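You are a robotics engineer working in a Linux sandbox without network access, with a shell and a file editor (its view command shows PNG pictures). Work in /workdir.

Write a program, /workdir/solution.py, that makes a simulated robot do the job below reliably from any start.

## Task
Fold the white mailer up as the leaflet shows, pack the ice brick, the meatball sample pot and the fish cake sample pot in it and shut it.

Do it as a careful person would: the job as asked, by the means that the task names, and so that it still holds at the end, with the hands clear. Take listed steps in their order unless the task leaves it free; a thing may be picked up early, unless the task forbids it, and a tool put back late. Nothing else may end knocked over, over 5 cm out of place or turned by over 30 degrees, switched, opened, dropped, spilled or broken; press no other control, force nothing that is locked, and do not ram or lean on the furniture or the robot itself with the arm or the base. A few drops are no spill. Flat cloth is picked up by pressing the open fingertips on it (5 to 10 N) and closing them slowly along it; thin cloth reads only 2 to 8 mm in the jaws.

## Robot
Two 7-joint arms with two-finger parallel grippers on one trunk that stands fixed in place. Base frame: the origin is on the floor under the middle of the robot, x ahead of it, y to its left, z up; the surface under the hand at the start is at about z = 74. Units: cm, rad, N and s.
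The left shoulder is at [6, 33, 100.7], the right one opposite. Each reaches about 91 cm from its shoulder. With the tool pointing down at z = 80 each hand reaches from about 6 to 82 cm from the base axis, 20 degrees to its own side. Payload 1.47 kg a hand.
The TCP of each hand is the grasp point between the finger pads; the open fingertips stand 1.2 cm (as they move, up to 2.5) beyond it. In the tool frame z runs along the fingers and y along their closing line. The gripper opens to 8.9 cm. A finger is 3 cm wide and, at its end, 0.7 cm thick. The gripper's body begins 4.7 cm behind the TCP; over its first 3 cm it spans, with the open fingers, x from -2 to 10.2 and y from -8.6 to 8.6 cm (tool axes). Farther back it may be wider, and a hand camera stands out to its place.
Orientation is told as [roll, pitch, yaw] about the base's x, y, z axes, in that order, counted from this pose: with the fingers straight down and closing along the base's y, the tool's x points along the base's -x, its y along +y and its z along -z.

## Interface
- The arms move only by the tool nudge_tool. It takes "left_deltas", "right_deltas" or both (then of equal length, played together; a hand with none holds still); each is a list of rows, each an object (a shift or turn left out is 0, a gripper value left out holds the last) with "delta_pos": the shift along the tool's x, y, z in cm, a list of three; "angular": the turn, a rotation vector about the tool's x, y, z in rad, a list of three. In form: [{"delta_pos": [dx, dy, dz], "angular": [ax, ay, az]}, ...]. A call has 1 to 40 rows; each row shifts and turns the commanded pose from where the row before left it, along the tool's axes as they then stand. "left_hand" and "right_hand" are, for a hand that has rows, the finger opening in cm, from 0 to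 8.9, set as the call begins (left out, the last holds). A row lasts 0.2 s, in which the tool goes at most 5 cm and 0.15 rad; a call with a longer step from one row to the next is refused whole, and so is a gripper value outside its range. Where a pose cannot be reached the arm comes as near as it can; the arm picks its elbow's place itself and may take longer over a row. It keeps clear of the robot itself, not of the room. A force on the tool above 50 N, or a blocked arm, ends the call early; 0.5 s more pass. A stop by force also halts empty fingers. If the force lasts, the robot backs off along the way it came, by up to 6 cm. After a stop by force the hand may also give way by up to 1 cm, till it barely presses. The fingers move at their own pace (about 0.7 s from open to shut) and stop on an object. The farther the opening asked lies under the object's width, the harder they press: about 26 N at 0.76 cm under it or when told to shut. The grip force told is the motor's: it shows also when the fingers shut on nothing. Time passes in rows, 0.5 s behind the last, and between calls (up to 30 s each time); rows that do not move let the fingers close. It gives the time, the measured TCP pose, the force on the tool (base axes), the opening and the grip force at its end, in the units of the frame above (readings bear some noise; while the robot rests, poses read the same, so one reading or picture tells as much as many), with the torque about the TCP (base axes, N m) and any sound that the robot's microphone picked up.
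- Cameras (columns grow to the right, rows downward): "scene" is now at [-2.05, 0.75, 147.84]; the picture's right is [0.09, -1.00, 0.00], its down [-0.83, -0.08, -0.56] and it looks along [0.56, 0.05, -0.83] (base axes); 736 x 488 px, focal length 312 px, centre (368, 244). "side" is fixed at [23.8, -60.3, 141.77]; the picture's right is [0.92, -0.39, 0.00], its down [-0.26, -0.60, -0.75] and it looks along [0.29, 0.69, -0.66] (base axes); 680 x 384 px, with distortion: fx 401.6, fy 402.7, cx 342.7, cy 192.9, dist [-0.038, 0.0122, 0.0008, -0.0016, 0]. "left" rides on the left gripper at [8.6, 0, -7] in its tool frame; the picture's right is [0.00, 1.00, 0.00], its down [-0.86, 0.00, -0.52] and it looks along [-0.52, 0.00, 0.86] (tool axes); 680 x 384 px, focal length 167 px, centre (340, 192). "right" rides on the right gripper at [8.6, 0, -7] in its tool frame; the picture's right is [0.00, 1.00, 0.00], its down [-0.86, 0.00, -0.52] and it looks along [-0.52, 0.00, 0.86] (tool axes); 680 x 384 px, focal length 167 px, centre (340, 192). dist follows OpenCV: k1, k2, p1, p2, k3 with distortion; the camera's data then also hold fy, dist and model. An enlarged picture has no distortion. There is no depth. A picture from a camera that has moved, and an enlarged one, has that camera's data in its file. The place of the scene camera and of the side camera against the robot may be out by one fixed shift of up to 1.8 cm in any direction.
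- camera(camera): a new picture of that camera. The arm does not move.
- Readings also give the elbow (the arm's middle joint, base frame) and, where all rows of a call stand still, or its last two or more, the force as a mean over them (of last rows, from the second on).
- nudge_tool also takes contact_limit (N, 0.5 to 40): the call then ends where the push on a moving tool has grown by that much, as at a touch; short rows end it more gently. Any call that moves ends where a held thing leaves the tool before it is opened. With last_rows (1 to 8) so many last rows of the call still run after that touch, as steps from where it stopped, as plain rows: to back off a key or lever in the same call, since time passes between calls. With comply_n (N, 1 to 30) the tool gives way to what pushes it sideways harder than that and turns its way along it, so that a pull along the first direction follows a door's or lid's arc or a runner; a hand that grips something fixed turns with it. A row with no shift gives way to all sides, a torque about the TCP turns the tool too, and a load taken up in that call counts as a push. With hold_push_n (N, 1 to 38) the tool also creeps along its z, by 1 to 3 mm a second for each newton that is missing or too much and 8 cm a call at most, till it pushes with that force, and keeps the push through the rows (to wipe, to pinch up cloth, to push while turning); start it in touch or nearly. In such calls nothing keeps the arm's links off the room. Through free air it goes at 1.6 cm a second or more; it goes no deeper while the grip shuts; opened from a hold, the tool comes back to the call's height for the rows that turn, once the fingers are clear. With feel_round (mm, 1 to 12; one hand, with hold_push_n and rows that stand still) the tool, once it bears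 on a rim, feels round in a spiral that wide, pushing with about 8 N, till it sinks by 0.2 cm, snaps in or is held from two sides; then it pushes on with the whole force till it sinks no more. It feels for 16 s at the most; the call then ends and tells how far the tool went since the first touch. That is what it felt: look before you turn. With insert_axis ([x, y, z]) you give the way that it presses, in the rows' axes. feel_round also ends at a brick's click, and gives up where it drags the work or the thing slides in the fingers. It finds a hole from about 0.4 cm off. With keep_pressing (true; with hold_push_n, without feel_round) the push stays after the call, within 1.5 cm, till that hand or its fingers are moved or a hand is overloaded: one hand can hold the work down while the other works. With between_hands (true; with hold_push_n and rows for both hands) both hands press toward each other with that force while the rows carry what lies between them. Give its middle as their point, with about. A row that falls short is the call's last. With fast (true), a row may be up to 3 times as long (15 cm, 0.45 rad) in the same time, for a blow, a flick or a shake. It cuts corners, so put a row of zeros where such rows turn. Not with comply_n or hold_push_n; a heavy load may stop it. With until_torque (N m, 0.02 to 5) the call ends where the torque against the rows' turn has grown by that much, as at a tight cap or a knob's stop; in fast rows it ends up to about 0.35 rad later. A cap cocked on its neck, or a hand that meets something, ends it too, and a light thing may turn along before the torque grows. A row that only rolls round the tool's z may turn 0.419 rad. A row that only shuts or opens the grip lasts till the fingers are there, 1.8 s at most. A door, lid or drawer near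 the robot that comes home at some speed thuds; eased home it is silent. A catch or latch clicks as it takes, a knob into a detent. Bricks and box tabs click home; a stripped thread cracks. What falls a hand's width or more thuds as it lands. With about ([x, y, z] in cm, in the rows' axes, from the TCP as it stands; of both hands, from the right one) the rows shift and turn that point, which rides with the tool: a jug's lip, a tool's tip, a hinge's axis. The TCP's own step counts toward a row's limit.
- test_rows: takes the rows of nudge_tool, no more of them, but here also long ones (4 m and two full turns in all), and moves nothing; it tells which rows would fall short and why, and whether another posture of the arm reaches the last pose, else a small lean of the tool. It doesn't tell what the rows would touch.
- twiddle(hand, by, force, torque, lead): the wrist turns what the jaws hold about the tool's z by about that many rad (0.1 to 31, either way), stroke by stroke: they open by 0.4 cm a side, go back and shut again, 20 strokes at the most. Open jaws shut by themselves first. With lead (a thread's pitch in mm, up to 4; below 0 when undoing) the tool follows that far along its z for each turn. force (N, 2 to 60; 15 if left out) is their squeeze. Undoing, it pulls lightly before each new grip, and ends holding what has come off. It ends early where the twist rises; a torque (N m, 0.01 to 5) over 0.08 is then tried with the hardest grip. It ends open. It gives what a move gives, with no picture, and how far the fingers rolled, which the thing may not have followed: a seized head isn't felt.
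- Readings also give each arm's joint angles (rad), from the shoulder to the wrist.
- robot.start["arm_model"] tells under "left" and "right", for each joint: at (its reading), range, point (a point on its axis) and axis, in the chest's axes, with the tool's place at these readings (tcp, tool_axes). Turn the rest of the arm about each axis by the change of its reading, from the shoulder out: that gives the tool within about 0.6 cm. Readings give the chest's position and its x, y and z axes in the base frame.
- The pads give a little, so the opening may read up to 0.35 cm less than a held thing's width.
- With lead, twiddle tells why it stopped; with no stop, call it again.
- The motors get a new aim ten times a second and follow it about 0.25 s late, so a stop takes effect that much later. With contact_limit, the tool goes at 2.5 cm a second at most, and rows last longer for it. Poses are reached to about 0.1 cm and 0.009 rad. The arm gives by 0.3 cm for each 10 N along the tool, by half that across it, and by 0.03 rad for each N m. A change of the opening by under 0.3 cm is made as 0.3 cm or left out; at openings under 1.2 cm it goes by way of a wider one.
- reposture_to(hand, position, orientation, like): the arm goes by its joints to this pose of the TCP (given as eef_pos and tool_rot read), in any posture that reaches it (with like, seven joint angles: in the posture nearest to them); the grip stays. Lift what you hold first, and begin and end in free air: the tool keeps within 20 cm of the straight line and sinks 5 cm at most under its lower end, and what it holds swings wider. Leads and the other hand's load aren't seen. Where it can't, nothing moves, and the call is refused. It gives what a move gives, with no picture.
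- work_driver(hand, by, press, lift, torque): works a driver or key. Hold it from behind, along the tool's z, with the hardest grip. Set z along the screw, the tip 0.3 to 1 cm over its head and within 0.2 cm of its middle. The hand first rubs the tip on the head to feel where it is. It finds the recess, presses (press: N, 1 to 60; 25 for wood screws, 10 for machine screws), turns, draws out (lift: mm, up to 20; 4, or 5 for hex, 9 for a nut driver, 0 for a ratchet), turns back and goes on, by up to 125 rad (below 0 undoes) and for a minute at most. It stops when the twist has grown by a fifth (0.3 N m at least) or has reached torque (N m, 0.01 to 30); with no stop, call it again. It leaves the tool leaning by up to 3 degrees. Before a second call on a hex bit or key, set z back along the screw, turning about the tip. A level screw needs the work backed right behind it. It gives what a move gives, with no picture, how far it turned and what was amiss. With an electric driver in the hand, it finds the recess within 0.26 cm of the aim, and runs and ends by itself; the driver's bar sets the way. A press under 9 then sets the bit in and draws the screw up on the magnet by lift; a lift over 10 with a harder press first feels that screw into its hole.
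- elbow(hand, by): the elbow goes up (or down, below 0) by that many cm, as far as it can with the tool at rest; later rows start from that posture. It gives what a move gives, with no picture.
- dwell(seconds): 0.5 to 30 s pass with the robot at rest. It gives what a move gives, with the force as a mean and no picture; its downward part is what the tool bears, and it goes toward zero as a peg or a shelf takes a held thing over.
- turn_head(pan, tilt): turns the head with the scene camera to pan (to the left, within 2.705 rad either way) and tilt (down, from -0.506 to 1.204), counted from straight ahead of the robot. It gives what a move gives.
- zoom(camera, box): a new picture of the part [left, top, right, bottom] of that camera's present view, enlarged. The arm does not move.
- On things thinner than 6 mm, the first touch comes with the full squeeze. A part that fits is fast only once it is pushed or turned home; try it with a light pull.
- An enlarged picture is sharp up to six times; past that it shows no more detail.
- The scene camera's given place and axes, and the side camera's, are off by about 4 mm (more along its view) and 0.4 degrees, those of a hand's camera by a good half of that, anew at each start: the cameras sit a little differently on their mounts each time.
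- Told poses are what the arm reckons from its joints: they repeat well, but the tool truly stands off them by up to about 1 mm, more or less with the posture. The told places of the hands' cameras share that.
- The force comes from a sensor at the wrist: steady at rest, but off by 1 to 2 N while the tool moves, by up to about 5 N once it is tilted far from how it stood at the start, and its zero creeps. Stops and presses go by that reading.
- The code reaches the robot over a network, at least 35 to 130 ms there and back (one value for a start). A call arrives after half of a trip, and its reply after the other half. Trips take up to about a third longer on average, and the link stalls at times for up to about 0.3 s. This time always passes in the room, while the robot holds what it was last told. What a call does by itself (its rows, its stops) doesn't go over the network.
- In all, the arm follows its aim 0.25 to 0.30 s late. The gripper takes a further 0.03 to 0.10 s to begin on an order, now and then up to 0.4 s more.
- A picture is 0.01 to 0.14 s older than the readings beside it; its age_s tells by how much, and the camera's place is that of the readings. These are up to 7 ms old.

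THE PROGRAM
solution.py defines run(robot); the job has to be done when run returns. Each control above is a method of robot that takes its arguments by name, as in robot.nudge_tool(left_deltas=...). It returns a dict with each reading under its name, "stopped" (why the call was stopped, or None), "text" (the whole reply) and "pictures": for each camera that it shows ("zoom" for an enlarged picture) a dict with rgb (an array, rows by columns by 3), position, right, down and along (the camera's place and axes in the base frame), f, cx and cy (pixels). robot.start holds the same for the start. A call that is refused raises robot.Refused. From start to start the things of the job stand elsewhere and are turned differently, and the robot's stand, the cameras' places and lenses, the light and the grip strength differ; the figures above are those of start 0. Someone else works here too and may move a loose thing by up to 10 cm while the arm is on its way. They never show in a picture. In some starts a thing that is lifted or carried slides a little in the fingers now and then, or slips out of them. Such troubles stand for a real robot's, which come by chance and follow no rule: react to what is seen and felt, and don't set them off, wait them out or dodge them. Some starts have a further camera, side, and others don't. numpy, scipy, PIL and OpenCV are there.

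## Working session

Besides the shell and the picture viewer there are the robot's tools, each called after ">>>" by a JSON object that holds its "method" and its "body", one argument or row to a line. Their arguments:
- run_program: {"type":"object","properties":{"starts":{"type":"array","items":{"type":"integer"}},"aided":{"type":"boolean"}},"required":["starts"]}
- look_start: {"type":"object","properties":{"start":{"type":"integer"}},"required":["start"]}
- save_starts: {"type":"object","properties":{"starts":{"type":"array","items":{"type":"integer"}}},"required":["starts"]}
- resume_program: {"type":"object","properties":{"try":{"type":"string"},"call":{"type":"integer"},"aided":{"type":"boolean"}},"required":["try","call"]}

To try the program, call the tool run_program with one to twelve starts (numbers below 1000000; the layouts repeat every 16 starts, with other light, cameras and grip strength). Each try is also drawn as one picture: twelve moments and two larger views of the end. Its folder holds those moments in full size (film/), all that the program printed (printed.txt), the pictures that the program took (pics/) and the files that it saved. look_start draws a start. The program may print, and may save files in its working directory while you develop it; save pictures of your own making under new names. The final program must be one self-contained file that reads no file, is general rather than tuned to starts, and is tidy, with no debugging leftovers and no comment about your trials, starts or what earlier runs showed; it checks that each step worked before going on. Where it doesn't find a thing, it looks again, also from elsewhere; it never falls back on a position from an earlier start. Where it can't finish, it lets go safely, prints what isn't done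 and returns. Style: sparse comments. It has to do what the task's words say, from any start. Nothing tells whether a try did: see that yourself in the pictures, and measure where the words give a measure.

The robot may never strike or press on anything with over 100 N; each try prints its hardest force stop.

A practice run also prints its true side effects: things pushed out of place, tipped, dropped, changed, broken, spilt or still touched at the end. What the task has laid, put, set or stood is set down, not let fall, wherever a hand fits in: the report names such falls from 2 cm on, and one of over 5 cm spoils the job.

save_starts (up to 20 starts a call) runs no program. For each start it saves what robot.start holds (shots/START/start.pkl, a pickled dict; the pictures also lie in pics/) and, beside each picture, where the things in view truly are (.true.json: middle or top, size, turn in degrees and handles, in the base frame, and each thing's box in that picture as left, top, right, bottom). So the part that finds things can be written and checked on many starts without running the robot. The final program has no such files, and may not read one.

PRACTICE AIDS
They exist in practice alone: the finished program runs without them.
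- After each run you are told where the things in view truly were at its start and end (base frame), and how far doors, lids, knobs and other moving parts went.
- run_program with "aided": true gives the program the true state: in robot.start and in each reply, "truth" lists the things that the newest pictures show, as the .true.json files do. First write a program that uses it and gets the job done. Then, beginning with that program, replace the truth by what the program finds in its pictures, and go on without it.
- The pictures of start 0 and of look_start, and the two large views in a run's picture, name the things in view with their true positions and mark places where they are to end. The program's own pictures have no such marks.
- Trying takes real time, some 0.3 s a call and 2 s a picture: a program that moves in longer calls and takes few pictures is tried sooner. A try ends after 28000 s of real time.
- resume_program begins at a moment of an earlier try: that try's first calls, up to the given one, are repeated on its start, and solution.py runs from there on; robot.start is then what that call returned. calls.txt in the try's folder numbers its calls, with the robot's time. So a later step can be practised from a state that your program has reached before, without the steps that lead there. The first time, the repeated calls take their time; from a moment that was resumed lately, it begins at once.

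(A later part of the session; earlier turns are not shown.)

```bash
cd /workdir && sed -n 560,1130p solution.py
```

```text
        hull = cv2.convexHull(contour)[:, 0] - 0.5
        flat = view.on_level(hull, level + thing.height)[:, :2].astype(np.float32)
        if len(hull) < 5 or not 0.3 < cv2.contourArea(flat) / (thing.width * thing.length) < 2.5:
            continue
        centre, _, angle = cv2.minAreaRect(flat)
        if np.any(np.abs(centre - near[:2]) > span):
            continue
        scale = view.scale(np.array([*centre, level]))

        def misses(x):
            pixels = view.project(shape @ turn([0, 0, x[2]]).T + [*x[:2], level])
            return ((pixels @ ways).max(0) - (hull @ ways).max(0) - 0.5) / scale

        best = min((optimize.least_squares(misses, [*centre, yaw], loss='cauchy', f_scale=0.15, x_scale=[1, 1, 15])
                    for yaw in ((angle, angle + 90) if thing is BRICK else (0,))), key=lambda result: result.cost)
        found.append((np.abs(best.fun).mean(), np.array([*best.x[:2], level]), turn([0, 0, wrap(2 * best.x[2]) / 2]) @ AHEAD))
    return [entry for entry in found if entry[0] < 0.4]


def patch_in(box, thing, view):
    """Where the thing's colour shows in the mailer; or None. Thin strips at the rim are the card's brown cut edge."""
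    for contour in patches(view, thing.hues, 0.5 * view.scale(box.origin)):
        flat, at_rim = (box.local(view.on_level(contour[:, 0], box.origin[2] + w))[:, :2].astype(np.float32) for w in (2.5, 5.4))
        if cv2.contourArea(flat) > max(1.5, 0.45 * np.ptp(flat, axis=0).max()) and np.all(np.abs(at_rim.mean(0)) < (8, 4.3)):
            return box(*np.clip(flat.mean(0), (-7.5, -4), (7.5, 4)), CARD)


def table_top(mailer, view):
    """The points of a 1 cm grid that lie on the bare table round the blank, and the x of its near edge."""
    points = grid(50, 70, 1).reshape(101, 141, 3) + [60, 0, mailer.frame.origin[2]]
    local, pixels = mailer.frame.local(points)[..., :2], view.project(points)
    blank = np.any([within(outline, local, 1) for *_, outline in PANELS.values()], 0)
    ring = ndimage.binary_dilation(blank, iterations=4) & ~blank & view.shows(pixels)
    colour = np.log(cv2.remap(cv2.blur(view.rgb, (3, 3)), pixels.astype(np.float32), None, cv2.INTER_LINEAR) + 5.)
    colour -= np.median(colour[ring], 0)
    light = colour.mean(-1)
    alike = view.shows(pixels) & (np.ptp(colour, axis=-1) < 0.22) & (light > -0.7) & (light < 0.45)
    labels, _ = ndimage.label(ndimage.binary_opening(alike & (ndimage.morphological_gradient(light, 2) < 0.2), iterations=2))
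    top = (labels > 0) & (np.bincount(labels[ring], minlength=labels.max() + 1) > 0.08 * ring.sum())[labels]
    starts = np.bincount(top.argmax(0)[top.any(0)], minlength=3)
    return points[top & ~blank], points[np.convolve(starts, (1, 2, 1), 'same').argmax(), 0, 0] - 1


class Eyes:
    def __init__(self, arms):
        self.arms = arms
        self.errors = {camera: np.zeros(6) for camera in ('scene', 'left', 'right')}
        self.mounts = {}

    def carrier(self, camera):
        if camera == 'scene':
            return np.zeros(3), np.eye(3)
        pose = getattr(self.arms, camera).measured()
        return tcp(pose), axes(pose)

    def whole(self, camera):
        view = View(camera, self.arms.call('camera', camera=camera)['pictures'][camera], self.errors[camera])
        place, rot = self.carrier(camera)
        self.mounts[camera] = view, (view.told[0] - place) @ rot, view.told[1] @ rot
        return view

    def close(self, camera, points):
        """An enlarged picture that holds these points."""
        view, offset, way = self.mounts[camera]
        place, rot = self.carrier(camera)
        view = copy.copy(view)
        view.told = place + rot @ offset, way @ rot.T
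        pixels = view.project(points)
        low, high = np.clip(pixels.min(0), 0, view.size - 60), np.clip(pixels.max(0), 0, view.size)
        box = [int(n) for n in (*low, *np.maximum(high, low + 60))]
        return View(camera, self.arms.call('zoom', camera=camera, box=box)['pictures']['zoom'], self.errors[camera])

    def round(self, mailer, camera, margin=3):
        return self.close(camera, (mailer.corners()[:, None] + grid(margin, margin, 2 * margin)).reshape(-1, 3))

    def track(self, mailer, creases, cameras):
        """Measures the mailer's place, and each of `creases` within its range of angles."""
        leaning = ['back'] if mailer.angles['back'] > 40 else []
        best, quality = None, 0.25
        for span, turns in ((0, 0), (13.5, 40), (18, 180)):
            trial = Mailer(mailer.frame, mailer.angles)
            if span:
                seek(trial, [self.whole(camera) for camera in cameras], span, np.arange(-turns, turns + 1, 5))
            views = [self.round(trial, camera) for camera in cameras]
            fit(trial, views, leaning, reaches=(1.2, 0.6))
            for name, (low, high) in creases.items():
                scan(trial, views, name, np.arange(low, high + 1, 1.5 if name == 'back' else 3))
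            share = fit(trial, views, list(dict.fromkeys([*creases, *leaning])), reaches=(0.8, 0.5, 0.3, 0.2))
            if share > quality + 0.05:
                best, quality = trial, share
            if quality > (0.4 if span else 0.48):
                break
        if not best:
            raise Trouble('the mailer is not to be seen')
        vars(mailer).update(vars(best))

    def calibrate(self, mailer):
        """Views of the flat blank from opposite sides tell how each camera sits on its mount."""
        for _ in range(3):
            self.track(mailer, {}, ['scene'])
            before, views = mailer.corners(), []
            for hand in self.arms.hands:
                for camera in (AHEAD, np.cross(UP, AHEAD) * hand.side, -AHEAD):
                    hand.go(hand.pose(mailer.frame(0, 4, 22) + [0, 4 * hand.side, 0], camera), width=8.9)
                    self.arms.dwell(0.5)
                    views.append(self.round(mailer, hand.name, 1.5))
                hand.home()
            views.append(self.round(mailer, 'scene'))
            if fit(mailer, views[-1:]) > 0.5 and np.abs(mailer.corners() - before).max() < 0.2:
                fit(mailer, views, cameras=self.errors, reaches=(1, 0.6, 0.4, 0.3, 0.2))
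                return
        raise Trouble('the blank does not lie still')

    def spot(self, thing, views, near, span):
        """Where the thing stands, at the level of `near` and within `span` of it in x and y, and its long axis; or None."""
        found = [entry for view in views for entry in sightings(thing, view, near, span)]
        return min(found, key=lambda entry: entry[0])[1:] if found else None


def bear_down(hand, newtons):
    """Presses straight down from the hand's pose of first touch."""
    # The arm gives outward under load, so the push is aimed toward the shoulder.
    way = -UP - 0.47 * unit((hand.rest[:3] - hand.shoulder) * [1, 1, 0])
    hand.go(hand.rest, shifted(hand.rest, way * newtons / STIFFNESS), step=0.6, settle=2)
    for _ in range(5):
        load = hand.load
        if abs(load[2] - newtons) < 3 and np.hypot(*load[:2]) < 2.5:
            return
        hand.by(way * np.clip((newtons - load[2]) / 17, -0.8, 0.8) + load * [1, 1, 0] / STIFFNESS, step=0.6, settle=2)
    if load[2] < newtons / 2:
        raise Trouble('the mailer was not felt under the fingers')


def hold_down(hand, point, camera, lean=(0, 0, 0), newtons=28):
    """Presses the shut fingertips on the card at `point`."""
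    hand.rest = hand.pose(point + UP * (0.1 + 0.5 * sin(np.linalg.norm(lean))), camera, lean)
    hand.go(shifted(hand.rest, UP), step=2, settle=2)
    hand.tare()
    bear_down(hand, newtons)


def let_go(hand):
    hand.go(hand.rest, shifted(hand.rest, UP * 1.5), step=0.7)


def beside(hand, box):
    """Beside the mailer, with the hand camera on it."""
    return hand.pose(box(hand.side * 21, -4, 18), -box.v)


def stand_by(hand, box):
    hand.go(beside(hand, box), settle=1)


def pinch_front(hand, box):
    """Takes the front wall between the fingers, which stands it upright, and bears down on it."""
    s = hand.side
    hand.rest = hand.pose(box(s * 5.5, -5.15, 1.2), box.u * s)
    hand.go(hand.pose(box(s * 14, -8, 16), box.u * s), shifted(hand.rest, UP * 8 - box.v), width=5)
    hand.go(shifted(hand.rest, -box.v * 0.6), step=2.5)
    hand.go(hand.rest, width=2.5, step=0.3)
    hand.pinch()
    hand.tare()
    bear_down(hand, 15)


def release_front(hand, box):
    hand.go(hand.rest, step=0.5)
    hand.grip(4.5)
    hand.by(-box.v * 0.5, UP * 8)
    stand_by(hand, box)


def tilted(pose, pivot, vector):
    rot = turn(vector)
    return as_pose(pivot + rot @ (pose[:3] - pivot), rot @ axes(pose), (0, 0, TIP), pose[3])


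def sweep(pose, start, end):
    return [pose(a) for a in np.linspace(start, end, int(abs(end - start) / 10) + 2)]


def between(a, b, part):
    return Frame(*(a.origin + (b.origin - a.origin) * part), a.yaw + wrap(b.yaw - a.yaw) * part)


def slide_path(box, goal):
    """The blank is first slid to its place and then turned there."""
    def frame(middle, yaw):
        return Frame(*(middle - turn([0, 0, yaw]) @ [0, 3, 0]), yaw)

    return [frame(middle, box.yaw) for middle in np.linspace(box(0, 3), goal(0, 3), 8)] \
        + [frame(goal(0, 3), box.yaw + angle) for angle in np.linspace(0, wrap(goal.yaw - box.yaw), 12)]


def drag_blank(arms, box, goal):
    """Slides the flat blank under a fingertip of each hand. Leaning fingers slide without chatter."""
    # The blank lags behind the fingers, so they turn farther than it has to.
    swing = np.clip(1.25 * wrap(goal.yaw - box.yaw), -100, 100)
    path = slide_path(box, Frame(*goal.origin[:2], box.origin[2], box.yaw + swing))

    def pose(hand, frame, height=0.):
        out = np.array([0, hand.side, 0])
        return hand.pose(frame(0, 3, CARD + 0.3 + height) + turn([0, 0, frame.yaw - box.yaw - swing / 2]) @ out * 10, AHEAD, out * 47)

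    arms.move({hand: [pose(hand, box, 12), pose(hand, box, 1.2)] for hand in arms.hands}, width=0, settle=2)
    sunk = {}
    for hand in arms.hands:
        hand.tare()
        hand.by(-UP, step=0.4)
        if hand.press(-UP, 7, 2):
            sunk[hand] = hand.goal - pose(hand, box)
    if len(sunk) == 2:
        arms.move({hand: [pose(hand, frame) + sunk[hand] for frame in path] for hand in arms.hands}, step=1.2, contact_limit=25)
    arms.move({hand: [shifted(hand.goal, UP * 12)] for hand in arms.hands})
    return between(box, goal, 0.85)


def feel_level(arms, box):
    """The height of the blank's upper face, as both hands feel it."""
    spots = {hand: hand.pose(box(0, 3, 1.5) + [0, 11 * hand.side, 0], AHEAD) for hand in arms.hands}
    arms.move({hand: [shifted(spot, UP * 10), spot] for hand, spot in spots.items()}, width=0, settle=2)
    levels = []
    for hand in arms.hands:
        hand.tare()
        hand.by(UP * -4, step=0.2, contact_limit=3)
        if not hand.press(-UP, 4, 1.5):
            raise Trouble('the table was not felt')
        levels.append(hand.measured()[2])
        hand.by(UP * 3)
    for hand in arms.hands:
        hand.home()
    return np.mean(levels)


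SPREAD = 5.0


def get_under(hand, hinge, out, length, top, side):
    """Gets a fingertip under a flat flap whose free edge lies `length` from `hinge` along `out`.
    One finger lifts the edge by friction, then the other slides in below it."""
    lifter = (-1.5, side * (SPREAD / 2 + 0.4), reach(SPREAD))
    roll = -side * 20

    def pose(radius, height, skew, lean, roll):
        face = turn([0, 0, side * skew]) @ out
        point = hinge + out * np.sqrt(radius ** 2 - height ** 2) + UP * height + np.cross(out, UP) * lifter[1]
        return hand.pose(point, face, face * lean, lifter, roll)

    hand.go(pose(length + 1.5, 4, -4, 0, 0), width=SPREAD)
    hand.go(pose(length + 0.8, 0.6, -4, 0, 0), step=2, settle=2)
    hand.tare()
    hand.by(UP * -0.6, step=0.3)
    if not hand.press(-UP, 4, 1):
        raise Trouble('the table was not felt')
    hand.by(UP * (hand.measured()[2] + 0.07 - hand.goal[2]), -out * 0.5, step=0.3, settle=2)
    hand.press(-out, 4.5, 1.5)
    offset = hand.goal - pose(length, 0, -4, 0, 0)
    steps = [(0, 0.1, -5, 0, 0), (0.02, 0.25, -6, 0, roll / 4), (0.05, 0.5, -8, 0, roll / 2), (0.08, 0.75, -10, 0, roll * 0.75),
             (0.1, 1, -10, 0, roll), (0.05, 1, 6, 0, roll), (0.05, 1, 6, 30, roll)]
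    hand.go(*[pose(length - less, part * top, *rest) + offset for less, part, *rest in steps], step=0.7)


def pusher(hand, hinge, out, width, side):
    """Poses that put the corner of one fingertip on the outside of a flap standing at an angle."""
    face = turn([0, 0, side * 6]) @ out
    finger = -side * (width / 2 + 0.4)

    def pose(angle, radius=4.6):
        point = hinge + UP * CARD / 2 + (out * cos(angle) + UP * sin(angle)) * radius \
            + (out * sin(angle) - UP * cos(angle)) * CARD / 2 + np.cross(out, UP) * finger
        lean = min(35, 170 - angle, 20 * point[2] - 20 * hinge[2] - 10)
        return hand.pose(point, face, face * lean, (-1.5, finger, reach(width)))
    return pose


def raise_back_wall(arms, box):
    """Lifts the lid by its far edge, which folds the back wall up."""
    m = np.sign(box.v[1])
    hand, holder = arms.on(m), arms.on(-m)
    v, away = box.v, box.u * m
    arms.move({hand: [hand.pose(box(0, 27, 12), v)], holder: [holder.pose(box(0, -6, 12), away, -v * 50)]}, width=0)
    hold_down(holder, box(0, -3, CARD), away, -v * 50)
    get_under(hand, box(0, 5.15), v, 19.85, 4, -m)
    arc = pusher(hand, box(0, 5.15), v, SPREAD, -m)
    hand.go(arc(11, 18.3), arc(30, 18.3), arc(45, 18.1), arc(60, 17.5), arc(75, 12), arc(82, 7), *sweep(arc, 88, 132), step=0.9)
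    hand.go(*sweep(arc, 132, 50), step=1.5)
    let_go(holder)


def overfold_back_wall(arms, box, overfold):
    """Card springs back by two fifths, so the wall is folded far past upright and held there."""
    m = np.sign(box.v[1])
    hand, holder = arms.on(m), arms.on(-m)
    arc = pusher(hand, box(0, 5.15), box.v, SPREAD, -m)
    if hand.goal[2] > arms.table + 15:
        arms.move({hand: [shifted(arc(55), box.v * 17 + UP * 21), shifted(arc(55), box.v * 17)],
                   holder: [holder.pose(box(0, -9, 12), box.u * m, -box.v * 50)]}, width=0)
    hold_down(holder, box(0, -8, CARD), box.u * m, -box.v * 50)
    hand.go(shifted(arc(55), box.v * 5), shifted(arc(55), box.v * 2), width=SPREAD)
    hand.go(*sweep(arc, 55, overfold), step=0.9)
    arms.dwell(10)
    hand.go(*sweep(arc, overfold, 60), step=1.2)
    let_go(holder)
    hand.go(shifted(hand.goal, box.v * 7 + UP * 7), hand.pose(box(0, 16, 22), box.v))


def fold_front_wall(arms, box, back, overfold):
    """Tips the mailer back by its lid to get a finger under the front wall, and overfolds that."""
    m = np.sign(box.v[1])
    hand, holder = arms.on(-m), arms.on(m)
    v, away = box.v, box.u * m

    def top(angle, radius=17.3):
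        return holder.pose(box(0, 5.15 + radius * cos(angle), radius * sin(angle)), away, v * (90 - angle))

    def arc(angle):
        radius = np.interp(angle, (22, 60, 120), (3.4, 3.9, 4.3))
        point = box(-3.5 * m, -5.15 - radius * cos(angle) - sin(angle) * CARD / 2, radius * sin(angle) + (1 - cos(angle)) * CARD / 2)
        return hand.pose(point, away, -v * np.interp(angle, (60, 120), (47, 42)), (0, -m * 0.4, TIP))

    arms.move({holder: [holder.pose(box(0, 16, 27), away)],
               hand: [hand.pose(box(0, -16, 7), away, -v * 50), shifted(arc(22), -v * 6 + UP * 3)]}, width=0)
    holder.go(top(back, 25), top(back), width=7, step=2.5)
    holder.pinch()
    holder.go(*[top(a) for a in np.linspace(back, 59, 5)], step=1.2)
    hand.go(shifted(arc(22), -v * 4), arc(22), step=2)
    holder.grip(6)
    holder.go(top(65, 23), holder.pose(box(5.5 * m, -1, 24), away), step=3)
    holder.go(holder.pose(box(5.5 * m, -0.3, 8), away), width=0)
    holder.go(holder.pose(box(5.5 * m, 0.6, 2), away), step=2)
    hold_down(holder, box(5.5 * m, 0.8, CARD), away)
    hand.go(*sweep(arc, 22, overfold), step=0.9)
    arms.dwell(8)
    hand.go(*sweep(arc, overfold, 60), step=1.2)
    let_go(holder)
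    arms.move({holder: [holder.pose(box(5.5 * m, -1, 10), away), holder.pose(box(5.5 * m, -1, 26), away)],
               hand: [shifted(hand.goal, -v * 8 + UP * 6)]})
    holder.home()


def carry_by_front(hand, box, goal, upright):
    """Slides the mailer to `goal` by its front wall, which leans out unless a side wall holds it upright."""
    v, w, wall = (-5.15, 3.2, 0) if upright else (-5.65, 2, 14)

    def grasp(frame, lean, lift=0):
        return hand.pose(frame(0, v, w + lift), -frame.u * hand.side, -frame.v * lean)

    hand.go(grasp(box, 0, 14), grasp(box, 14, 8), width=5)
    hand.go(grasp(box, 14), grasp(box, wall), step=2)
    hand.pinch()
    hand.go(*[grasp(between(box, goal, k), wall) for k in np.linspace(0, 1, 10)], step=1.5)
    hand.grip(4)
    hand.go(grasp(goal, 14), grasp(goal, 14, 8), grasp(goal, 0, 14))
    hand.home()


def fold_ear(hand, box, t, wall, overfold):
    """Pushes an ear round its upright crease, low down, with the wrist out to the side."""
    out, back = box.u * hand.side, box.v * t
    root = box(hand.side * 9, t * (5.15 + 1.1 * cos(wall)), 1.2)

    def pose(angle, off=0.):
        along = out * cos(angle) - back * sin(angle)
        normal = out * sin(angle) + back * cos(angle)
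        corner = np.interp(angle, (85, 95), (-1.5, 1.5))
        point = root + along * np.interp(angle, (85, 95, 110, 130), (3.7, 2.3, 2.4, 2.9)) + normal * (CARD / 2 + off) - back * corner
        return hand.pose(point + out * 0.26 - UP * 0.3, -box.v, out * 50)

    hand.go(shifted(pose(0, 2.2), out * 7 + UP * 8), width=0)
    hand.go(shifted(pose(0, 2.2), out * 4 + UP * 2), pose(0, 2.2), step=3)
    hand.go(*sweep(pose, 0, 85), *sweep(pose, 95, overfold), step=0.9)
    hand.arms.dwell(8)
    hand.go(*sweep(pose, overfold, 95), shifted(pose(95), out * 3), shifted(pose(95), out * 8 + UP * 2), step=1.2)


def erect_back(hand, box):
    """Pushes the top of the lid forward, which stands the back wall up."""
    s = hand.side

    def pose(angle, radius=18.):
        return hand.pose(box(s * 5, 5.75 + radius * cos(angle), radius * sin(angle)), box.u * s, box.u * s * 30)

    hand.go(hand.pose(box(s * 20, 6, 25), box.u * s, box.u * s * 30), pose(64, 25), width=0)
    hand.go(*sweep(pose, 64, 93), pose(84), pose(84, 24), step=2)
    hand.go(hand.pose(box(s * 22, 0, 24), -box.v))
    stand_by(hand, box)


def raiser(hand, box):
    """Poses of the hand whose inner finger lifts a side flap from below."""
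    s = hand.side

    def pose(angle, width=0):
        point = box(s * (9.33 + 9.5 * cos(angle) + sin(angle) * CARD / 2), ROLL_AT, 9.5 * sin(angle))
        lean = np.interp(angle, (45, 90), (50, 0))
        return hand.pose(point, -box.v, box.u * s * lean, (0, s * (width / 2 + 0.4), reach(width)))
    return pose


ROLL_AT = -0.8


def raise_side(hand, holder, box, far):
    """The holder tilts the mailer about its other side, so that a finger gets under this side's flap."""
    s = hand.side
    out, raising = box.u * s, raiser(hand, box)
    hand.go(shifted(raising(7), out * 5 + UP * 6), width=0)
    holder.go(holder.rest, tilted(holder.rest, box(-s * far, 0), -box.v * s * np.degrees(3 / (20.4 + far))), step=0.7)
    hand.go(shifted(raising(7), out * 3), raising(7), step=1.5)
    holder.go(holder.rest, step=0.5, settle=2)
    bear_down(holder, 15)
    hand.go(*sweep(raising, 7, 90), *sweep(raising, 90, 35), step=1.3)
    hand.by(out * 4, out * 2 + UP * 12)
    stand_by(hand, box)


def straddling(hand, box, u, w, width):
    """The upright hand with its inner fingertip at (u, w) and its outer one beyond the side wall."""
    return hand.pose(box(hand.side * (u + width / 2), ROLL_AT, w), -box.v, at=(0, 0, reach(width)))


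def rolling(hand, box, angle, width):
    """The inner finger bends the side flap over the ears. Toward the end it rises, so that the tab slides over the floor."""
    pivot, radius = (9.33, 4.2) if angle <= 90 else (8.65, np.interp(angle, (90, 110, 140, 155, 180), (3.5, 3.5, 4.2, 4.5, 3.8)))
    u = pivot - radius * sin(angle) + cos(angle) * CARD / 2 + np.interp(angle, (70, 110), (0.4, 0))
    return straddling(hand, box, u, 5.45 + radius * cos(angle) + sin(angle) * CARD / 2, width)


def roll_side(hand, box):
    """Stands a raised side flap up and bends it inward."""
    out, raising = box.u * hand.side, raiser(hand, box)
    hand.go(shifted(raising(28), out * 5 + UP * 8), shifted(raising(28), out * 4), width=0)
    hand.go(*sweep(raising, 28, 55), step=1.3)
    hand.grip(5)
    hand.go(*[raising(a, 5) for a in (70, 80, 88)], step=0.8, settle=1)
    hand.go(*[rolling(hand, box, a, 5) for a in (0, *range(15, 126, 14))], step=0.8)


def gather_side(hand, box):
    """Stands a side wall that has sprung open up with the outer finger, and brings the inner one down on its flap."""
    s = hand.side

    def pose(angle, lean=50, width=7.):
        point = box(s * (9.5 + 3.8 * cos(angle)), ROLL_AT, 3.8 * sin(angle))
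        return hand.pose(point, -box.v, box.u * s * lean, (0, -s * width / 2, reach(width)))

    hand.go(shifted(pose(35), box.u * s * 3 + UP * 9), shifted(pose(35), box.u * s * 3), width=7)
    hand.go(*sweep(pose, 35, 88), step=0.8)
    hand.go(pose(88, 30, 5), width=5, step=0.5)
    hand.go(pose(88, 15, 5), rolling(hand, box, 120, 5), step=0.6)


def lock_side(hand, box):
    """Pinches the side wall double and pushes its tab into the slot. Tells whether it clicked."""
    clicks = hand.arms.clicks
    for angle, width in ((128, 4.8), (140, 4.2), (152, 3.4), (164, 2.5), (174, 1.7)):
        hand.go(rolling(hand, box, angle, width + 0.5), step=0.7)
        hand.go(rolling(hand, box, angle, width), width=width, step=0.7, settle=1)
    for height in (1.8, 2.2, 2.6):
        hand.go(straddling(hand, box, 8.92, height - 0.4, 0), straddling(hand, box, 8.92, height, 0), width=0, step=0.12, settle=2)
        if hand.width < 1.2:
            hand.by(UP * -1.3, step=0.15, settle=2)
            break
        hand.grip(2.2)
    hand.grip(3)
    hand.go(straddling(hand, box, 8.9, 7.5, 0))
    hand.go(straddling(hand, box, 8.9, 6.6, 0), width=0, step=0.3, settle=2)
    hand.tare()
    hand.by(UP * -0.8, step=0.4)
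    hand.press(-UP, 12, 1)
    hand.by(UP * 3)
    return hand.arms.clicks > clicks


# Where each thing is lowered and where it is then slid to (u, v), the hand's lean, and its grip ahead of the middle.
BERTHS = {BRICK: ((-3.2, 0.4), (-4.1, 0.4), 0, 1.5),
          MEATBALL: ((2.6, 1.5), (1.9, 2.4), 22, 0),
          FISH_CAKE: ((4.1, -2.1), (4.2, -1.5), 0, 0)}


def grasp_pose(hand, thing, centre, camera, lean):
    """The pose that holds `thing` by its sides when it stands at `centre`."""
    point = centre + unit(camera) * BERTHS[thing][3] + UP * (0.7 + 1.3 * sin(lean))
    return hand.pose(point, camera, unit(camera) * lean, (0, 0, reach(thing.width)))


def gripper_points(pose, width):
    span = 5.1 + 0.4 * width
    fingers = [(x, s * (width / 2 + 0.7), z) for x in (-1.5, 0, 1.5) for s in (1, -1) for z in np.arange(reach(width), -2, -0.7)]
    body = [(x, y, z) for x in (-2, 0, 2) for y in np.linspace(-span, span, 13) for z in (-4.7, -7.7)]
    behind = [(x, y, z) for x, z in ((-5.8, -8.2), (-5.8, -11.8), (6, -4.7), (10.2, -4.7)) for y in (-3, 0, 3)]
    return tcp(pose) + np.array(fingers + body + behind) @ axes(pose).T


def set_down(hand, thing, pose):
    """Lowers the held thing till it stands, and only then opens the fingers."""
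    if hand.go(shifted(pose, UP * 0.4), step=0.6, settle=2, carrying=True, contact_limit=5):
        hand.tare()
        hand.by(UP * -0.3, step=0.3, carrying=True)
        hand.press(-UP, 2.5, 1)
    hand.grip(thing.width + 0.7)
    hand.by(UP * 3, step=1.5)


def slide_thing(hand, box, start, end):
    """Slides a thing under the shut fingertips, which keep off the mailer's walls and lid. Places are (u, v)."""
    inside = abs(end[0]) < 9
    offset = np.clip(start, (-5.5, -1.4), (5.5, 2)) - start if inside else 0
    lean = -box.v * 22 + box.u * hand.side * (0 if inside else 35)

    def pose(height):
        return hand.pose(box(*(start + offset), height), -box.v, lean)

    hand.go(shifted(pose(22), lean / 10), pose(6.5), width=0, settle=2)
    hand.tare()
    hand.go(pose(1.7), step=0.4, contact_limit=3)
    if hand.press(-UP, 3, 0.8):
        hand.by(box.axes[:, :2] @ (end - start), step=0.4, contact_limit=8)
    hand.by(UP * 6)


LID_HINGE = (5.15, 5.44)
LID = 9.96


def level_pose(hand, box, point, roll=0):
    """The hand lies level and points in from its own side, the camera up or rolled toward the front."""
    out = box.u * hand.side
    return hand.pose(point, -out * cos(roll) - box.v * sin(roll), out * 90)


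def pinch_level(hand, box, point, roll):
    out = box.u * hand.side
    hand.rest = level_pose(hand, box, point, roll)
    hand.go(shifted(hand.rest, out * 14 + UP * 6), shifted(hand.rest, out * 9), width=5)
    hand.go(hand.rest, step=2)
    hand.pinch()
    hand.go(shifted(hand.rest, UP * -0.4), step=0.4)


def release_level(hand, box):
    hand.go(hand.rest, step=0.4)
    hand.grip(2.5)
    hand.by(box.u * hand.side * 10, step=2.5)


def fold_tuck(hand, box, overfold):
    out = box.u * hand.side

    def pose(angle, off=0.):
        along = UP * cos(angle) - box.v * sin(angle)
        normal = box.v * cos(angle) + UP * sin(angle)
        corner = np.interp(angle, (85, 95), (1.5, -1.5))
        point = box(hand.side * 2, 5.15, 5.44 + LID) + along * np.interp(angle, (85, 95), (3.9, 3.1)) + normal * (CARD / 2 + off)
        return hand.pose(point, -box.v, out * 15, (corner, 0, TIP))

    hand.go(shifted(pose(0, 2), out * 14 + UP * 5), shifted(pose(0, 2), UP * 4), width=0)
    hand.go(pose(0, 2), step=2)
    hand.go(*sweep(pose, 0, 85), *sweep(pose, 95, overfold), step=0.9)
    hand.arms.dwell(8)
    hand.go(*sweep(pose, overfold, 95), shifted(pose(95), UP * 5), step=1.2)
    hand.by(out * 18)


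def fold_wing(hand, box, overfold):
    out = box.u * hand.side

    def pose(angle, off=0.):
        along = out * cos(angle) - box.v * sin(angle)
        normal = out * sin(angle) + box.v * cos(angle)
```

```bash
cd /workdir && sed -n 1130,1700p solution.py
```

```text
        normal = out * sin(angle) + box.v * cos(angle)
        corner = np.interp(angle, (85, 95), (0.4, -0.4))
        point = box(hand.side * 8.17, 5.15, 11.3) + along * 3.4 + normal * (CARD / 2 + off) + box.v * corner
        return level_pose(hand, box, point)

    hand.go(shifted(pose(0, 2), out * 12 + UP * 6), shifted(pose(0, 2), out * 5), width=0)
    hand.go(pose(0, 2), step=2)
    hand.go(*sweep(pose, 0, overfold), step=0.9)
    hand.arms.dwell(8)
    hand.go(*sweep(pose, overfold, 90), shifted(pose(90), out * 9), step=1.2)


def pinch_tuck(hand, box):
    pinch_level(hand, box, box(hand.side * 5.2, 5.15 - 2.7 * sin(80), 5.44 + LID + 2.7 * cos(80)), 80)


def release_tuck(hand, box):
    hand.go(hand.rest, step=0.4)
    hand.grip(1.4)
    hand.by((UP * cos(80) - box.v * sin(80)) * 5.5, box.u * hand.side * 10, step=1.5)


def hold_side(hand, box):
    out = box.u * hand.side
    hand.go(hand.pose(box(hand.side * 17, -3.3, 11), -box.v, out * 55), width=0)
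    hold_down(hand, box(hand.side * 8.62, -3.3, 5.4), -box.v, out * 55, 15)


def shut_lid(hand, holder, box, start):
    """One finger brings the lid down while the other tips the tuck flap in behind the front wall."""
    def on_lid(lid, radius, off=CARD / 2):
        return box(0, *LID_HINGE) + (UP * cos(lid) - box.v * sin(lid)) * radius + (box.v * cos(lid) + UP * sin(lid)) * off

    def on_tuck(lid, tuck):
        a = lid + tuck
        return on_lid(lid, LID, 0) + (UP * cos(a) - box.v * sin(a)) * 2.2 + (box.v * cos(a) + UP * sin(a)) * CARD / 2

    def pose(lid, width, lean=0., off=CARD / 2):
        rear = width / 2 + np.interp(lid - lean, (85, 95), (0, 0.4))
        return hand.pose(on_lid(lid, 6, off), box.u * hand.side, -box.v * lean, (0, -hand.side * rear, reach(width)))

    def straddle(lid, tuck):
        line = on_tuck(lid, tuck) - on_lid(lid, 6)
        return np.linalg.norm(line), -np.degrees(np.arcsin(unit(line)[2]))

    def lowering(lid, off=CARD / 2):
        return pose(lid, 8.9, -10 * lid / 45, off)

    hand.go(shifted(lowering(start, 1.5), box.u * hand.side * 12 + UP * 9), shifted(lowering(start, 1.5), UP * 7), width=8.9)
    hand.go(lowering(start, 1.5), step=2)
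    hand.go(*sweep(lowering, start, 45), step=0.8)
    for tuck in (60, 80, 95, 107):
        width, lean = straddle(45, tuck)
        hand.go(pose(45, width, lean), width=width, step=0.5, settle=2)
    for lid in (54, 63, 70, 77):
        hand.go(pose(lid, *straddle(lid, 107)), step=0.6, settle=1)
    for width in (5.5, 7):
        hand.go(pose(77, width, 10), width=width, step=0.6)
    # The holder's fingertip overhangs the wall and would catch the lid.
    out = box.u * holder.side
    holder.go(holder.rest, shifted(holder.rest, out * 1.5 + UP), shifted(holder.rest, out * 5 + UP * 6), step=1)
    for lid in (82, 87, 90, 93, 95):
        hand.go(pose(lid, 7, 0), step=0.5, settle=1)
    hand.by(UP * 8)


class Job:
    def __init__(self, robot):
        self.arms = Arms(robot)
        self.eyes = Eyes(self.arms)
        self.mailer = None
        self.places = {}
        self.creased = set()
        self.locked = 0
        self.tipped = set()

    @property
    def box(self):
        return self.mailer.frame

    @property
    def angles(self):
        return self.mailer.angles

    def look(self, creases=None, *hands):
        """Measures the mailer and these creases, each within its range; one that was never folded is still about flat."""
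        ranges = {crease: span if crease in self.creased else (0, 0) for crease, span in (creases or {}).items()}
        self.eyes.track(self.mailer, ranges, ['scene'] + [hand.name for hand in hands])

    def all_views(self):
        return [self.eyes.whole(camera) for camera in ('scene', 'left', 'right')]

    def go_home(self):
        for hand in self.arms.hands:
            hand.home()

    def find_mailer(self):
        """Looks for the blank, if need be with the head turned elsewhere. Returns the views that show it."""
        for pan in (0.25, -0.25, 0):
            for error in self.eyes.errors.values():
                error[:] = 0
            views = self.all_views()
            blank = find_blank(views[0], self.arms.table)
            if blank:
                near = [self.eyes.round(blank, view.camera, 4) for view in views]
                if fit(blank, near, cameras=self.eyes.errors, reaches=(2.5, 2.5, 1.5, 1, 0.5, 0.3)) > 0.4:
                    self.mailer = blank
                    return views
            self.arms.call('turn_head', pan=pan, tilt=1.0)
            self.arms.dwell(0.5)
        raise Trouble('the blank is not to be seen')

    def survey(self):
        self.go_home()
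        views = self.find_mailer()
        self.top, self.edge = table_top(self.mailer, views[0])
        self.flat_goal = Frame(np.clip(44, self.edge + 10, self.edge + 18), 0, self.arms.table, 0 if cos(self.box.yaw) > 0 else 180)
        self.work_goal = Frame(np.clip(46, self.edge + 10, self.edge + 22), 0, self.arms.table, 90)
        for thing in THINGS:
            self.find(thing, views)

    def find(self, thing, views):
        """Looks for a thing on the table: in these views, then with the hands at other places."""
        middle = np.array([self.edge + 24, 0, self.arms.table])
        for x, y in ((-20, 20), (-5, 25), (-12, 45), (None, None)):
            seen = self.eyes.spot(thing, views, middle, (25, 55))
            if seen:
                self.places[thing] = seen
                return
            if x is None:
                raise Trouble(f'the {thing.name} is not to be seen')
            self.arms.move({hand: [hand.pose(middle + [x, y * hand.side, 28], AHEAD)] for hand in self.arms.hands}, settle=2)
            views = self.all_views()

    def is_clear(self, points, room):
        """Whether a thing may wait at these points: out of the way of the blank and the hands, and in reach."""
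        clear = np.linalg.norm(np.abs(points[:, :2]) - self.arms.left.shoulder[:2], axis=1) < 60
        for goal in (self.flat_goal, self.work_goal):
            clear &= (np.abs(points[:, 0] - goal.origin[0]) > 10 + room) | (np.abs(points[:, 1]) > 36 + room)
        for frame in slide_path(self.box, self.flat_goal):
            for *_, outline in PANELS.values():
                clear &= ~within(outline, frame.local(points)[:, :2], room)
        return clear

    def free_spot(self, thing):
        centre = self.places[thing][0]
        spots = self.top[self.is_clear(self.top, 7) & (self.top[:, 1] * centre[1] > 0)]
        if not len(spots):
            raise Trouble(f'there is no free spot for the {thing.name}')
        crowd = np.array([len(near) for near in spatial.cKDTree(self.top).query_ball_point(spots, 5)])
        cost = np.linalg.norm(spots - centre, axis=1) + 5 * (crowd.max() - crowd)
        for other, (place, _) in self.places.items():
            cost += 500 * (np.linalg.norm(spots - place, axis=1) < 11) * (other is not thing)
        return np.r_[spots[cost.argmin(), :2], self.arms.table]

    def best_grasp(self, hand, thing, wanted_lean):
        """The facing, lean and opening that keep the gripper farthest from the mailer and the other things."""
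        centre, axis = self.places[thing]
        obstacles = np.vstack([self.mailer.surface()] + [solid(other) @ turn([0, 0, heading(way)]).T + place
                                                         for other, (place, way) in self.places.items() if other is not thing])
        obstacles = spatial.cKDTree(obstacles[obstacles[:, 2] > self.arms.table + 0.6])
        ways = (axis, -axis) if thing is BRICK else [turn([0, 0, angle]) @ AHEAD for angle in range(-135, 136, 15)]

        def merit(grasp):
            way, lean, width = grasp
            pose = grasp_pose(hand, thing, centre, way, lean)
            room = obstacles.query(np.vstack([gripper_points(shifted(pose, UP * up), width) for up in (0, 3, 6)]))[0].min()
            strain = max(hand.stretch(shifted(pose, UP * 9)) - 61, 0)
            return min(room, 0.9) + min(room, 3) / 5 + 0.1 * way[0] + 0.2 * width + 0.3 * (lean == wanted_lean) - strain / 3

        return max(((way, lean, thing.width + gap) for way in ways for lean in (0, 22) for gap in (1.3, 2.6)), key=merit)

    def sight(self, hand, thing):
        """Looks at a thing from where the hand is; as glare may hide it there, then from higher up and from elsewhere."""
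        near = np.r_[self.places[thing][0][:2], self.arms.table]
        for rise in (0, 15):
            hand.by(UP * rise, settle=1)
            seen = self.eyes.spot(thing, [self.eyes.whole(hand.name)], near, 15)
            if seen:
                self.places[thing] = seen
                return
        self.find(thing, self.all_views())

    def pick_up(self, thing, wanted_lean):
        """Takes a thing where it is seen from close by. Returns the hand and its lean."""
        for _ in range(6):
            if self.is_near(thing):
                self.draw_clear(thing)
            expected = self.places[thing][0]
            hand = self.arms.on(expected[1])
            camera, lean, width = self.best_grasp(hand, thing, wanted_lean)
            above = shifted(grasp_pose(hand, thing, expected, camera, lean), UP * 9)
            hand.go(above, width=width)
            self.sight(hand, thing)
            centre, axis = self.places[thing]
            if np.linalg.norm(centre - expected) < 1.5:
                grasp = grasp_pose(hand, thing, centre, axis * np.sign(axis @ camera) if thing is BRICK else camera, lean)
                hand.go(above, shifted(grasp, UP * 5), step=2.5)
                if hand.go(grasp, step=0.5, contact_limit=6):
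                    hand.grip(thing.width - 0.8, 5)
                    if abs(hand.width - thing.width) < 0.5:
                        return hand, lean
                    hand.grip(width)
                hand.go(above)
        raise Trouble(f'the {thing.name} could not be taken')

    def draw_clear(self, thing):
        """Slides a thing away that lies too near the mailer for the gripper."""
        u, v = self.in_box(thing)
        if self.is_packed(thing):
            self.inspect(self.arms.on(u))
            raise Trouble(f'the {thing.name} has fallen into the mailer')
        end = np.array([20 * np.sign(u), min(v, -2)])
        slide_thing(self.arms.on(u), self.box, np.array([u, v]), end)
        self.places[thing] = self.box(*end), self.places[thing][1]

    def clearing(self, *points):
        """The height at which a thing is carried between these points: low, but over what stands there."""
        line = np.linspace(*points, 30)[:, :2]
        standing = np.vstack([self.mailer.surface()] + [place + UP * 2.2 for place, _ in self.places.values()])
        near = spatial.cKDTree(line).query(standing[:, :2])[0] < 7
        return min(standing[near, 2].max(initial=0) - self.arms.table + 1, 6.6)

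    def carry(self, thing, lean, deliver):
        """Takes a thing and has it delivered; if it slips out on the way, finds it and takes it again."""
        for _ in range(6):
            hand, held_at = self.take_again(thing) if self.is_packed(thing) else self.pick_up(thing, lean or 0)
            try:
                if lean in (None, held_at):
                    return deliver(hand, thing, held_at)
                self.park(hand, thing, held_at)
            except Slipped:
                print(f'The {thing.name} slipped out of the fingers.')
                self.places[thing] = np.r_[hand.goal[:2], self.arms.table], self.places[thing][1]
                hand.by(UP * 8)
                if self.is_near(thing):
                    self.inspect(hand)
                if thing in self.tipped:
                    return
            except Trouble:
                if hand.read('grasp_force') > 5 and abs(hand.width - thing.width) < 0.5:
                    self.park(hand, thing, held_at)
                raise
        raise Trouble(f'the {thing.name} keeps slipping')

    def park(self, hand, thing, lean):
        spot = self.free_spot(thing)
        pose, height = grasp_pose(hand, thing, spot, AHEAD, lean), self.clearing(hand.goal[:3], spot)
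        hand.go(shifted(hand.goal, UP * height), shifted(pose, UP * height), shifted(pose, UP * 1.5), step=3, carrying=True)
        set_down(hand, thing, pose)
        self.places[thing] = spot, AHEAD
        hand.by(UP * 7)

    def make_room(self):
        for thing in THINGS:
            if not self.is_clear(self.places[thing][0][None], 5)[0]:
                self.carry(thing, None, self.park)
        self.go_home()

    def stands_at(self, goal, distance, angle):
        return np.linalg.norm(self.box.origin - goal.origin) < distance and abs(wrap(self.box.yaw - goal.yaw)) < angle

    def place_blank(self):
        level = None
        for _ in range(9):
            self.look()
            if not self.stands_at(self.flat_goal, 3 if level else 2, 8 if level else 6):
                self.mailer.frame, level = drag_blank(self.arms, self.box, self.flat_goal), None
                self.go_home()
            elif level:
                self.arms.table = self.box.origin[2] = level - CARD
                return self.eyes.calibrate(self.mailer)
            else:
                level = feel_level(self.arms, self.box)
        raise Trouble('the blank could not be slid into place')

    def look_from_behind(self):
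        hand = self.arms.on(self.box.v[1])
        hand.go(hand.pose(self.box(0, 11, 25), self.box.v), settle=2)
        self.look({'back': (0, 105), 'lid': (0, 0), 'tuck': (0, 0)}, hand)

    def stand_back_wall(self):
        overfold = 157
        self.look({'back': (0, 105)})
        for _ in range(5):
            if self.angles['back'] < 40:
                self.creased.add('back')
                raise_back_wall(self.arms, self.box)
                self.look({'back': (0, 105), 'lid': (0, 0), 'tuck': (0, 0)})
                continue
            overfold_back_wall(self.arms, self.box, overfold)
            self.look_from_behind()
            if self.angles['back'] > 83:
                return
            overfold += 3
        if self.angles['back'] < 75:
            raise Trouble('the back wall does not stand')

    def stand_front_wall(self):
        overfold = 136
        for _ in range(4):
            self.look({'front': (0, 100)})
            if self.angles['front'] > 62:
                return
            overfold += 5 * (self.angles['front'] > 30)
            self.look_from_behind()
            self.creased.add('front')
            fold_front_wall(self.arms, self.box, self.angles['back'], overfold)
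            self.go_home()
        raise Trouble('the front wall does not stand')

    def carry_to_work(self):
        carry_by_front(self.arms.on(self.box(0, -12)[1]), self.box, self.work_goal, self.locked > 0)
        self.mailer.frame = Frame(*self.work_goal.origin[:2], self.arms.table, self.work_goal.yaw)

    def turn_to_work(self):
        for _ in range(4):
            self.look({'back': (60, 105), 'front': (50, 100)})
            if self.stands_at(self.work_goal, 3, 8):
                return
            self.carry_to_work()
        raise Trouble('the mailer could not be turned')

    def review(self, creases=None):
        """Looks at the mailer with both hands standing by, and slides it back if it has strayed."""
        walls = {} if self.walled else {'back': (60, 105), 'front': (50, 100)}
        for _ in range(4):
            self.arms.move({hand: [beside(hand, self.box)] for hand in self.arms.hands}, settle=1)
            self.look({**walls, **(creases or {})}, *self.arms.hands)
            if self.stands_at(self.work_goal, 5, 14) or self.angles['lid'] > 15:
                return
            self.go_home()
            self.carry_to_work()
        raise Trouble('the mailer could not be slid back')

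    def hold_front(self, holder, hand):
        pinch_front(holder, self.box)
        self.angles['front'] = 90
        self.look({'back': (60, 105)}, hand)

    def overfold(self, creases, fold, aim, wanted, hand):
        """Folds each crease to `aim`, and farther as long as it springs back to less than `wanted`."""
        aims = {crease: aim for crease in creases if self.angles[crease] < wanted}
        for _ in range(3):
            if not aims:
                return
            for crease, angle in aims.items():
                self.creased.add(crease)
                fold(crease, angle)
                self.angles[crease] = wanted + 4
            stand_by(hand, self.box)
            self.look(dict.fromkeys(creases, (-15, 110)), hand)
            aims = {crease: min(angle + np.clip(wanted + 4 - self.angles[crease], 0, 8) * 1.6, aim + 14)
                    for crease, angle in aims.items() if self.angles[crease] < wanted}
        if any(self.angles[crease] < wanted - 10 for crease in aims):
            raise Trouble('a flap does not stay folded')

    def fold_ears(self, hand, holder):
        def fold(crease, angle):
            wall = crease[0].split()[0]
            fold_ear(hand, self.box, 1 if wall == 'back' else -1, self.angles[wall], angle)

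        ears = [('back ear', hand.side), ('front ear', hand.side)]
        self.review(dict.fromkeys(ears, (-15, 110)))
        self.hold_front(holder, hand)
        self.overfold(ears, fold, 156, 85, hand)
        release_front(holder, self.box)

    def roll_and_lock(self, hand):
        s = hand.side
        if self.angles['outer', s] < 25:
            self.creased.add(('outer', s))
            raise_side(hand, self.arms.on(-s), self.box, 9.47 if self.locked else 20.4)
            self.look({('outer', s): (0, 70), 'back': (60, 105)}, hand)
            if self.angles['outer', s] < 25:
                return
        if not self.locked:
            erect_back(hand, self.box)
            self.look({'back': (60, 105)}, hand)
        self.creased.add(('inner', s))
        for _ in range(3):
            (roll_side if self.angles['inner', s] + self.angles['top', s] < 50 else gather_side)(hand, self.box)
            clicked = lock_side(hand, self.box)
            self.angles.update(dict.fromkeys([('outer', s), ('top', s), ('inner', s)], 90 if clicked else 55))
            if clicked:
                break
        stand_by(hand, self.box)

    def fold_side(self, hand, holder):
        """A side wall springs back unless its tab is in the slot."""
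        s = hand.side
        for _ in range(5):
            self.review({('outer', s): (0, 90), ('inner', s): (0, 100)})
            if self.angles['outer', s] > 80:
                self.angles.update(dict.fromkeys(['front', *[(name, s) for name in ('outer', 'top', 'inner', 'back ear', 'front ear')]], 90))
                self.locked += 1
                return
            self.hold_front(holder, hand)
            self.roll_and_lock(hand)
            release_front(holder, self.box)
        raise Trouble('the side wall does not lock')

    @property
    def walled(self):
        return self.locked == 2

    def in_box(self, thing):
        return self.box.local(self.places[thing][0])[:2]

    def is_packed(self, thing):
        return self.walled and np.all(np.abs(self.in_box(thing)) < (8, 4.5))

    def is_near(self, thing):
        return self.walled and np.all(np.abs(self.in_box(thing)) < (17.5, 9))

    def inspect(self, hand):
        """Looks into the mailer from above, and from aside if a thing is missed, and notes what lies in it."""
        def view():
            return self.eyes.close(hand.name, self.box.origin + grid(7, 10, 1))

        def spot(thing):
            return self.eyes.spot(thing, views, self.box(0, 0, CARD), (5, 8.5))

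        before, above, aside = (hand.pose(self.box(hand.side * u, v, 23), -self.box.v) for u, v in ((3, -3), (3, 4), (11, -3)))
        hand.go(before, above, settle=2)
        self.look({}, hand)
        views = [view()]
        hand.go(before)
        if any(self.is_near(thing) and not spot(thing) for thing in THINGS):
            hand.go(aside, settle=2)
            views.append(view())
        self.tipped = set()
        for thing in THINGS:
            seen = spot(thing)
            if seen:
                self.places[thing] = seen
            elif self.is_near(thing):
                patch = patch_in(self.box, thing, views[0])
                self.places[thing] = self.box(hand.side * 19, -2) if patch is None else patch, AHEAD
                if patch is not None:
                    self.tipped.add(thing)

    def arrange(self, thing, place, tolerance):
        """Slides a thing in the mailer till it is seen at `place`."""
        for _ in range(4):
            if not self.is_packed(thing) or thing in self.tipped or np.abs(self.in_box(thing) - place).max() < tolerance:
                return
            hand = self.arms.on(place[0])
            self.make_way(hand)
            slide_thing(hand, self.box, self.in_box(thing), place)
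            self.inspect(hand)

    def make_way(self, hand):
        stand_by(self.arms.on(-hand.side), self.box)

    def take_again(self, thing):
        """Takes a thing that has fallen into the mailer, to set it down properly."""
        lowered, _, lean, _ = BERTHS[thing]
        self.arrange(thing, np.array(lowered), 0.7)
        hand = self.arms.on(lowered[0])
        self.make_way(hand)
        grasp = grasp_pose(hand, thing, self.places[thing][0], -self.box.v, lean)
        hand.go(shifted(grasp, UP * 18 - self.box.v * 2), shifted(grasp, UP * 7 - self.box.v), shifted(grasp, UP * 3), width=thing.width + 1)
        hand.go(grasp, step=0.5, contact_limit=6)
        hand.grip(thing.width - 0.8, 5)
        if abs(hand.width - thing.width) > 0.5:
            hand.grip(thing.width + 0.7)
            raise Trouble(f'the {thing.name} could not be taken')
        return hand, lean

    def stow(self, hand, thing, lean):
        box, (lowered, final) = self.box, BERTHS[thing][:2]

        def over(place, height):
            return grasp_pose(hand, thing, box(*place, CARD + height), -box.v, lean)

        if self.is_packed(thing):
            hand.by(UP * 1.8, step=1, settle=2, carrying=True)
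        else:
            s, height = hand.side, self.clearing(self.places[thing][0], box(hand.side * 18, -2))
            v = min(lowered[1] + 0.4, -0.7)
            hand.go(shifted(hand.goal, UP * height), over((s * 18, -2), height), over((s * 14.5, -1.5), 6.3), over((s * 5, v), 6.3),
                    over((s * 4, v), 3.5), over(lowered, 2.5), step=3.3, carrying=True)
        hand.go(over(lowered, 0.6), step=1.5, carrying=True)
        set_down(hand, thing, over(final, 0))
        self.places[thing] = box(*final), AHEAD
        hand.go(over((final[0], -1.5), 9))
        self.inspect(hand)

    def pack(self, thing):
        for _ in range(3):
            self.review()
            if thing not in self.tipped:
                self.carry(thing, BERTHS[thing][2], self.stow)
            self.arrange(thing, np.array(BERTHS[thing][1]), 0.7)
            if self.is_packed(thing):
                return
        raise Trouble(f'the {thing.name} is not in the mailer')

    def fold_lid_flaps(self):
        left, right = self.arms.hands
        self.review({'lid': (0, 0), 'tuck': (0, 100), ('wing', 1): (0, 110), ('wing', -1): (0, 110)})
        by_the_right = ('wing', -1) not in self.creased
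        if by_the_right:
            pinch_level(right, self.box, self.box(-6.2, 5.15, 11.5), 0)
            self.look({'lid': (0, 0)}, left)
            self.overfold(['tuck'], lambda _, angle: fold_tuck(left, self.box, angle), 130, 70, left)
            self.overfold([('wing', 1)], lambda _, angle: fold_wing(left, self.box, angle), 152, 85, left)
        pinch_tuck(left, self.box)
        if by_the_right:
            release_level(right, self.box)
        self.overfold([('wing', -1)], lambda _, angle: fold_wing(right, self.box, angle), 152, 85, right)
        release_tuck(left, self.box)

    def shut(self):
        left, right = self.arms.hands
        for _ in range(3):
            self.review({'lid': (-9, 66), 'tuck': (45, 100)})
            if self.angles['lid'] > 85:
                return self.go_home()
            hold_side(right, self.box)
            self.look({'lid': (-9, 66)}, left)
            self.creased.add('lid')
            shut_lid(left, right, self.box, self.angles['lid'])
            self.angles.update(lid=91, tuck=88)
        raise Trouble('the lid does not stay shut')

    def withdraw(self):
        for action in (Hand.back_off, Hand.home):
            for hand in self.arms.hands:
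                with contextlib.suppress(Trouble):
                    action(hand)

    def steps(self):
        left, right = self.arms.hands
        return [('find the things', self.survey),
                ('make room', self.make_room),
                ('lay the blank out', self.place_blank),
                ('fold the back wall', self.stand_back_wall),
                ('fold the front wall', self.stand_front_wall),
                ('turn the mailer', self.turn_to_work),
                ('fold the left ears', partial(self.fold_ears, left, right)),
                ('fold the right ears', partial(self.fold_ears, right, left)),
                ('lock the right wall', partial(self.fold_side, right, left)),
                ('lock the left wall', partial(self.fold_side, left, right)),
                *[(f'pack the {thing.name}', partial(self.pack, thing)) for thing in THINGS],
                ("fold the lid's flaps", self.fold_lid_flaps),
                ('shut the lid', self.shut)]

    def attempt(self, name, step):
        """Each step begins with a look at how things stand, so it can be taken up again after a trouble."""
        for _ in range(4):
            try:
                step()
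                return True
            except (Trouble, ValueError) as trouble:
                print(f'Trying to {name}: {trouble}.')
                self.withdraw()
        return False


def run(robot):
    job = Job(robot)
    steps = job.steps()
    for done, (name, step) in enumerate(steps):
        if not job.attempt(name, step):
            print('Not done:', ', '.join(name for name, _ in steps[done:]) + '.')
            return
    for thing in job.tipped:
        print(f'The {thing.name} is in the mailer but does not stand upright.')
    print('The mailer is folded, packed and shut.')
```

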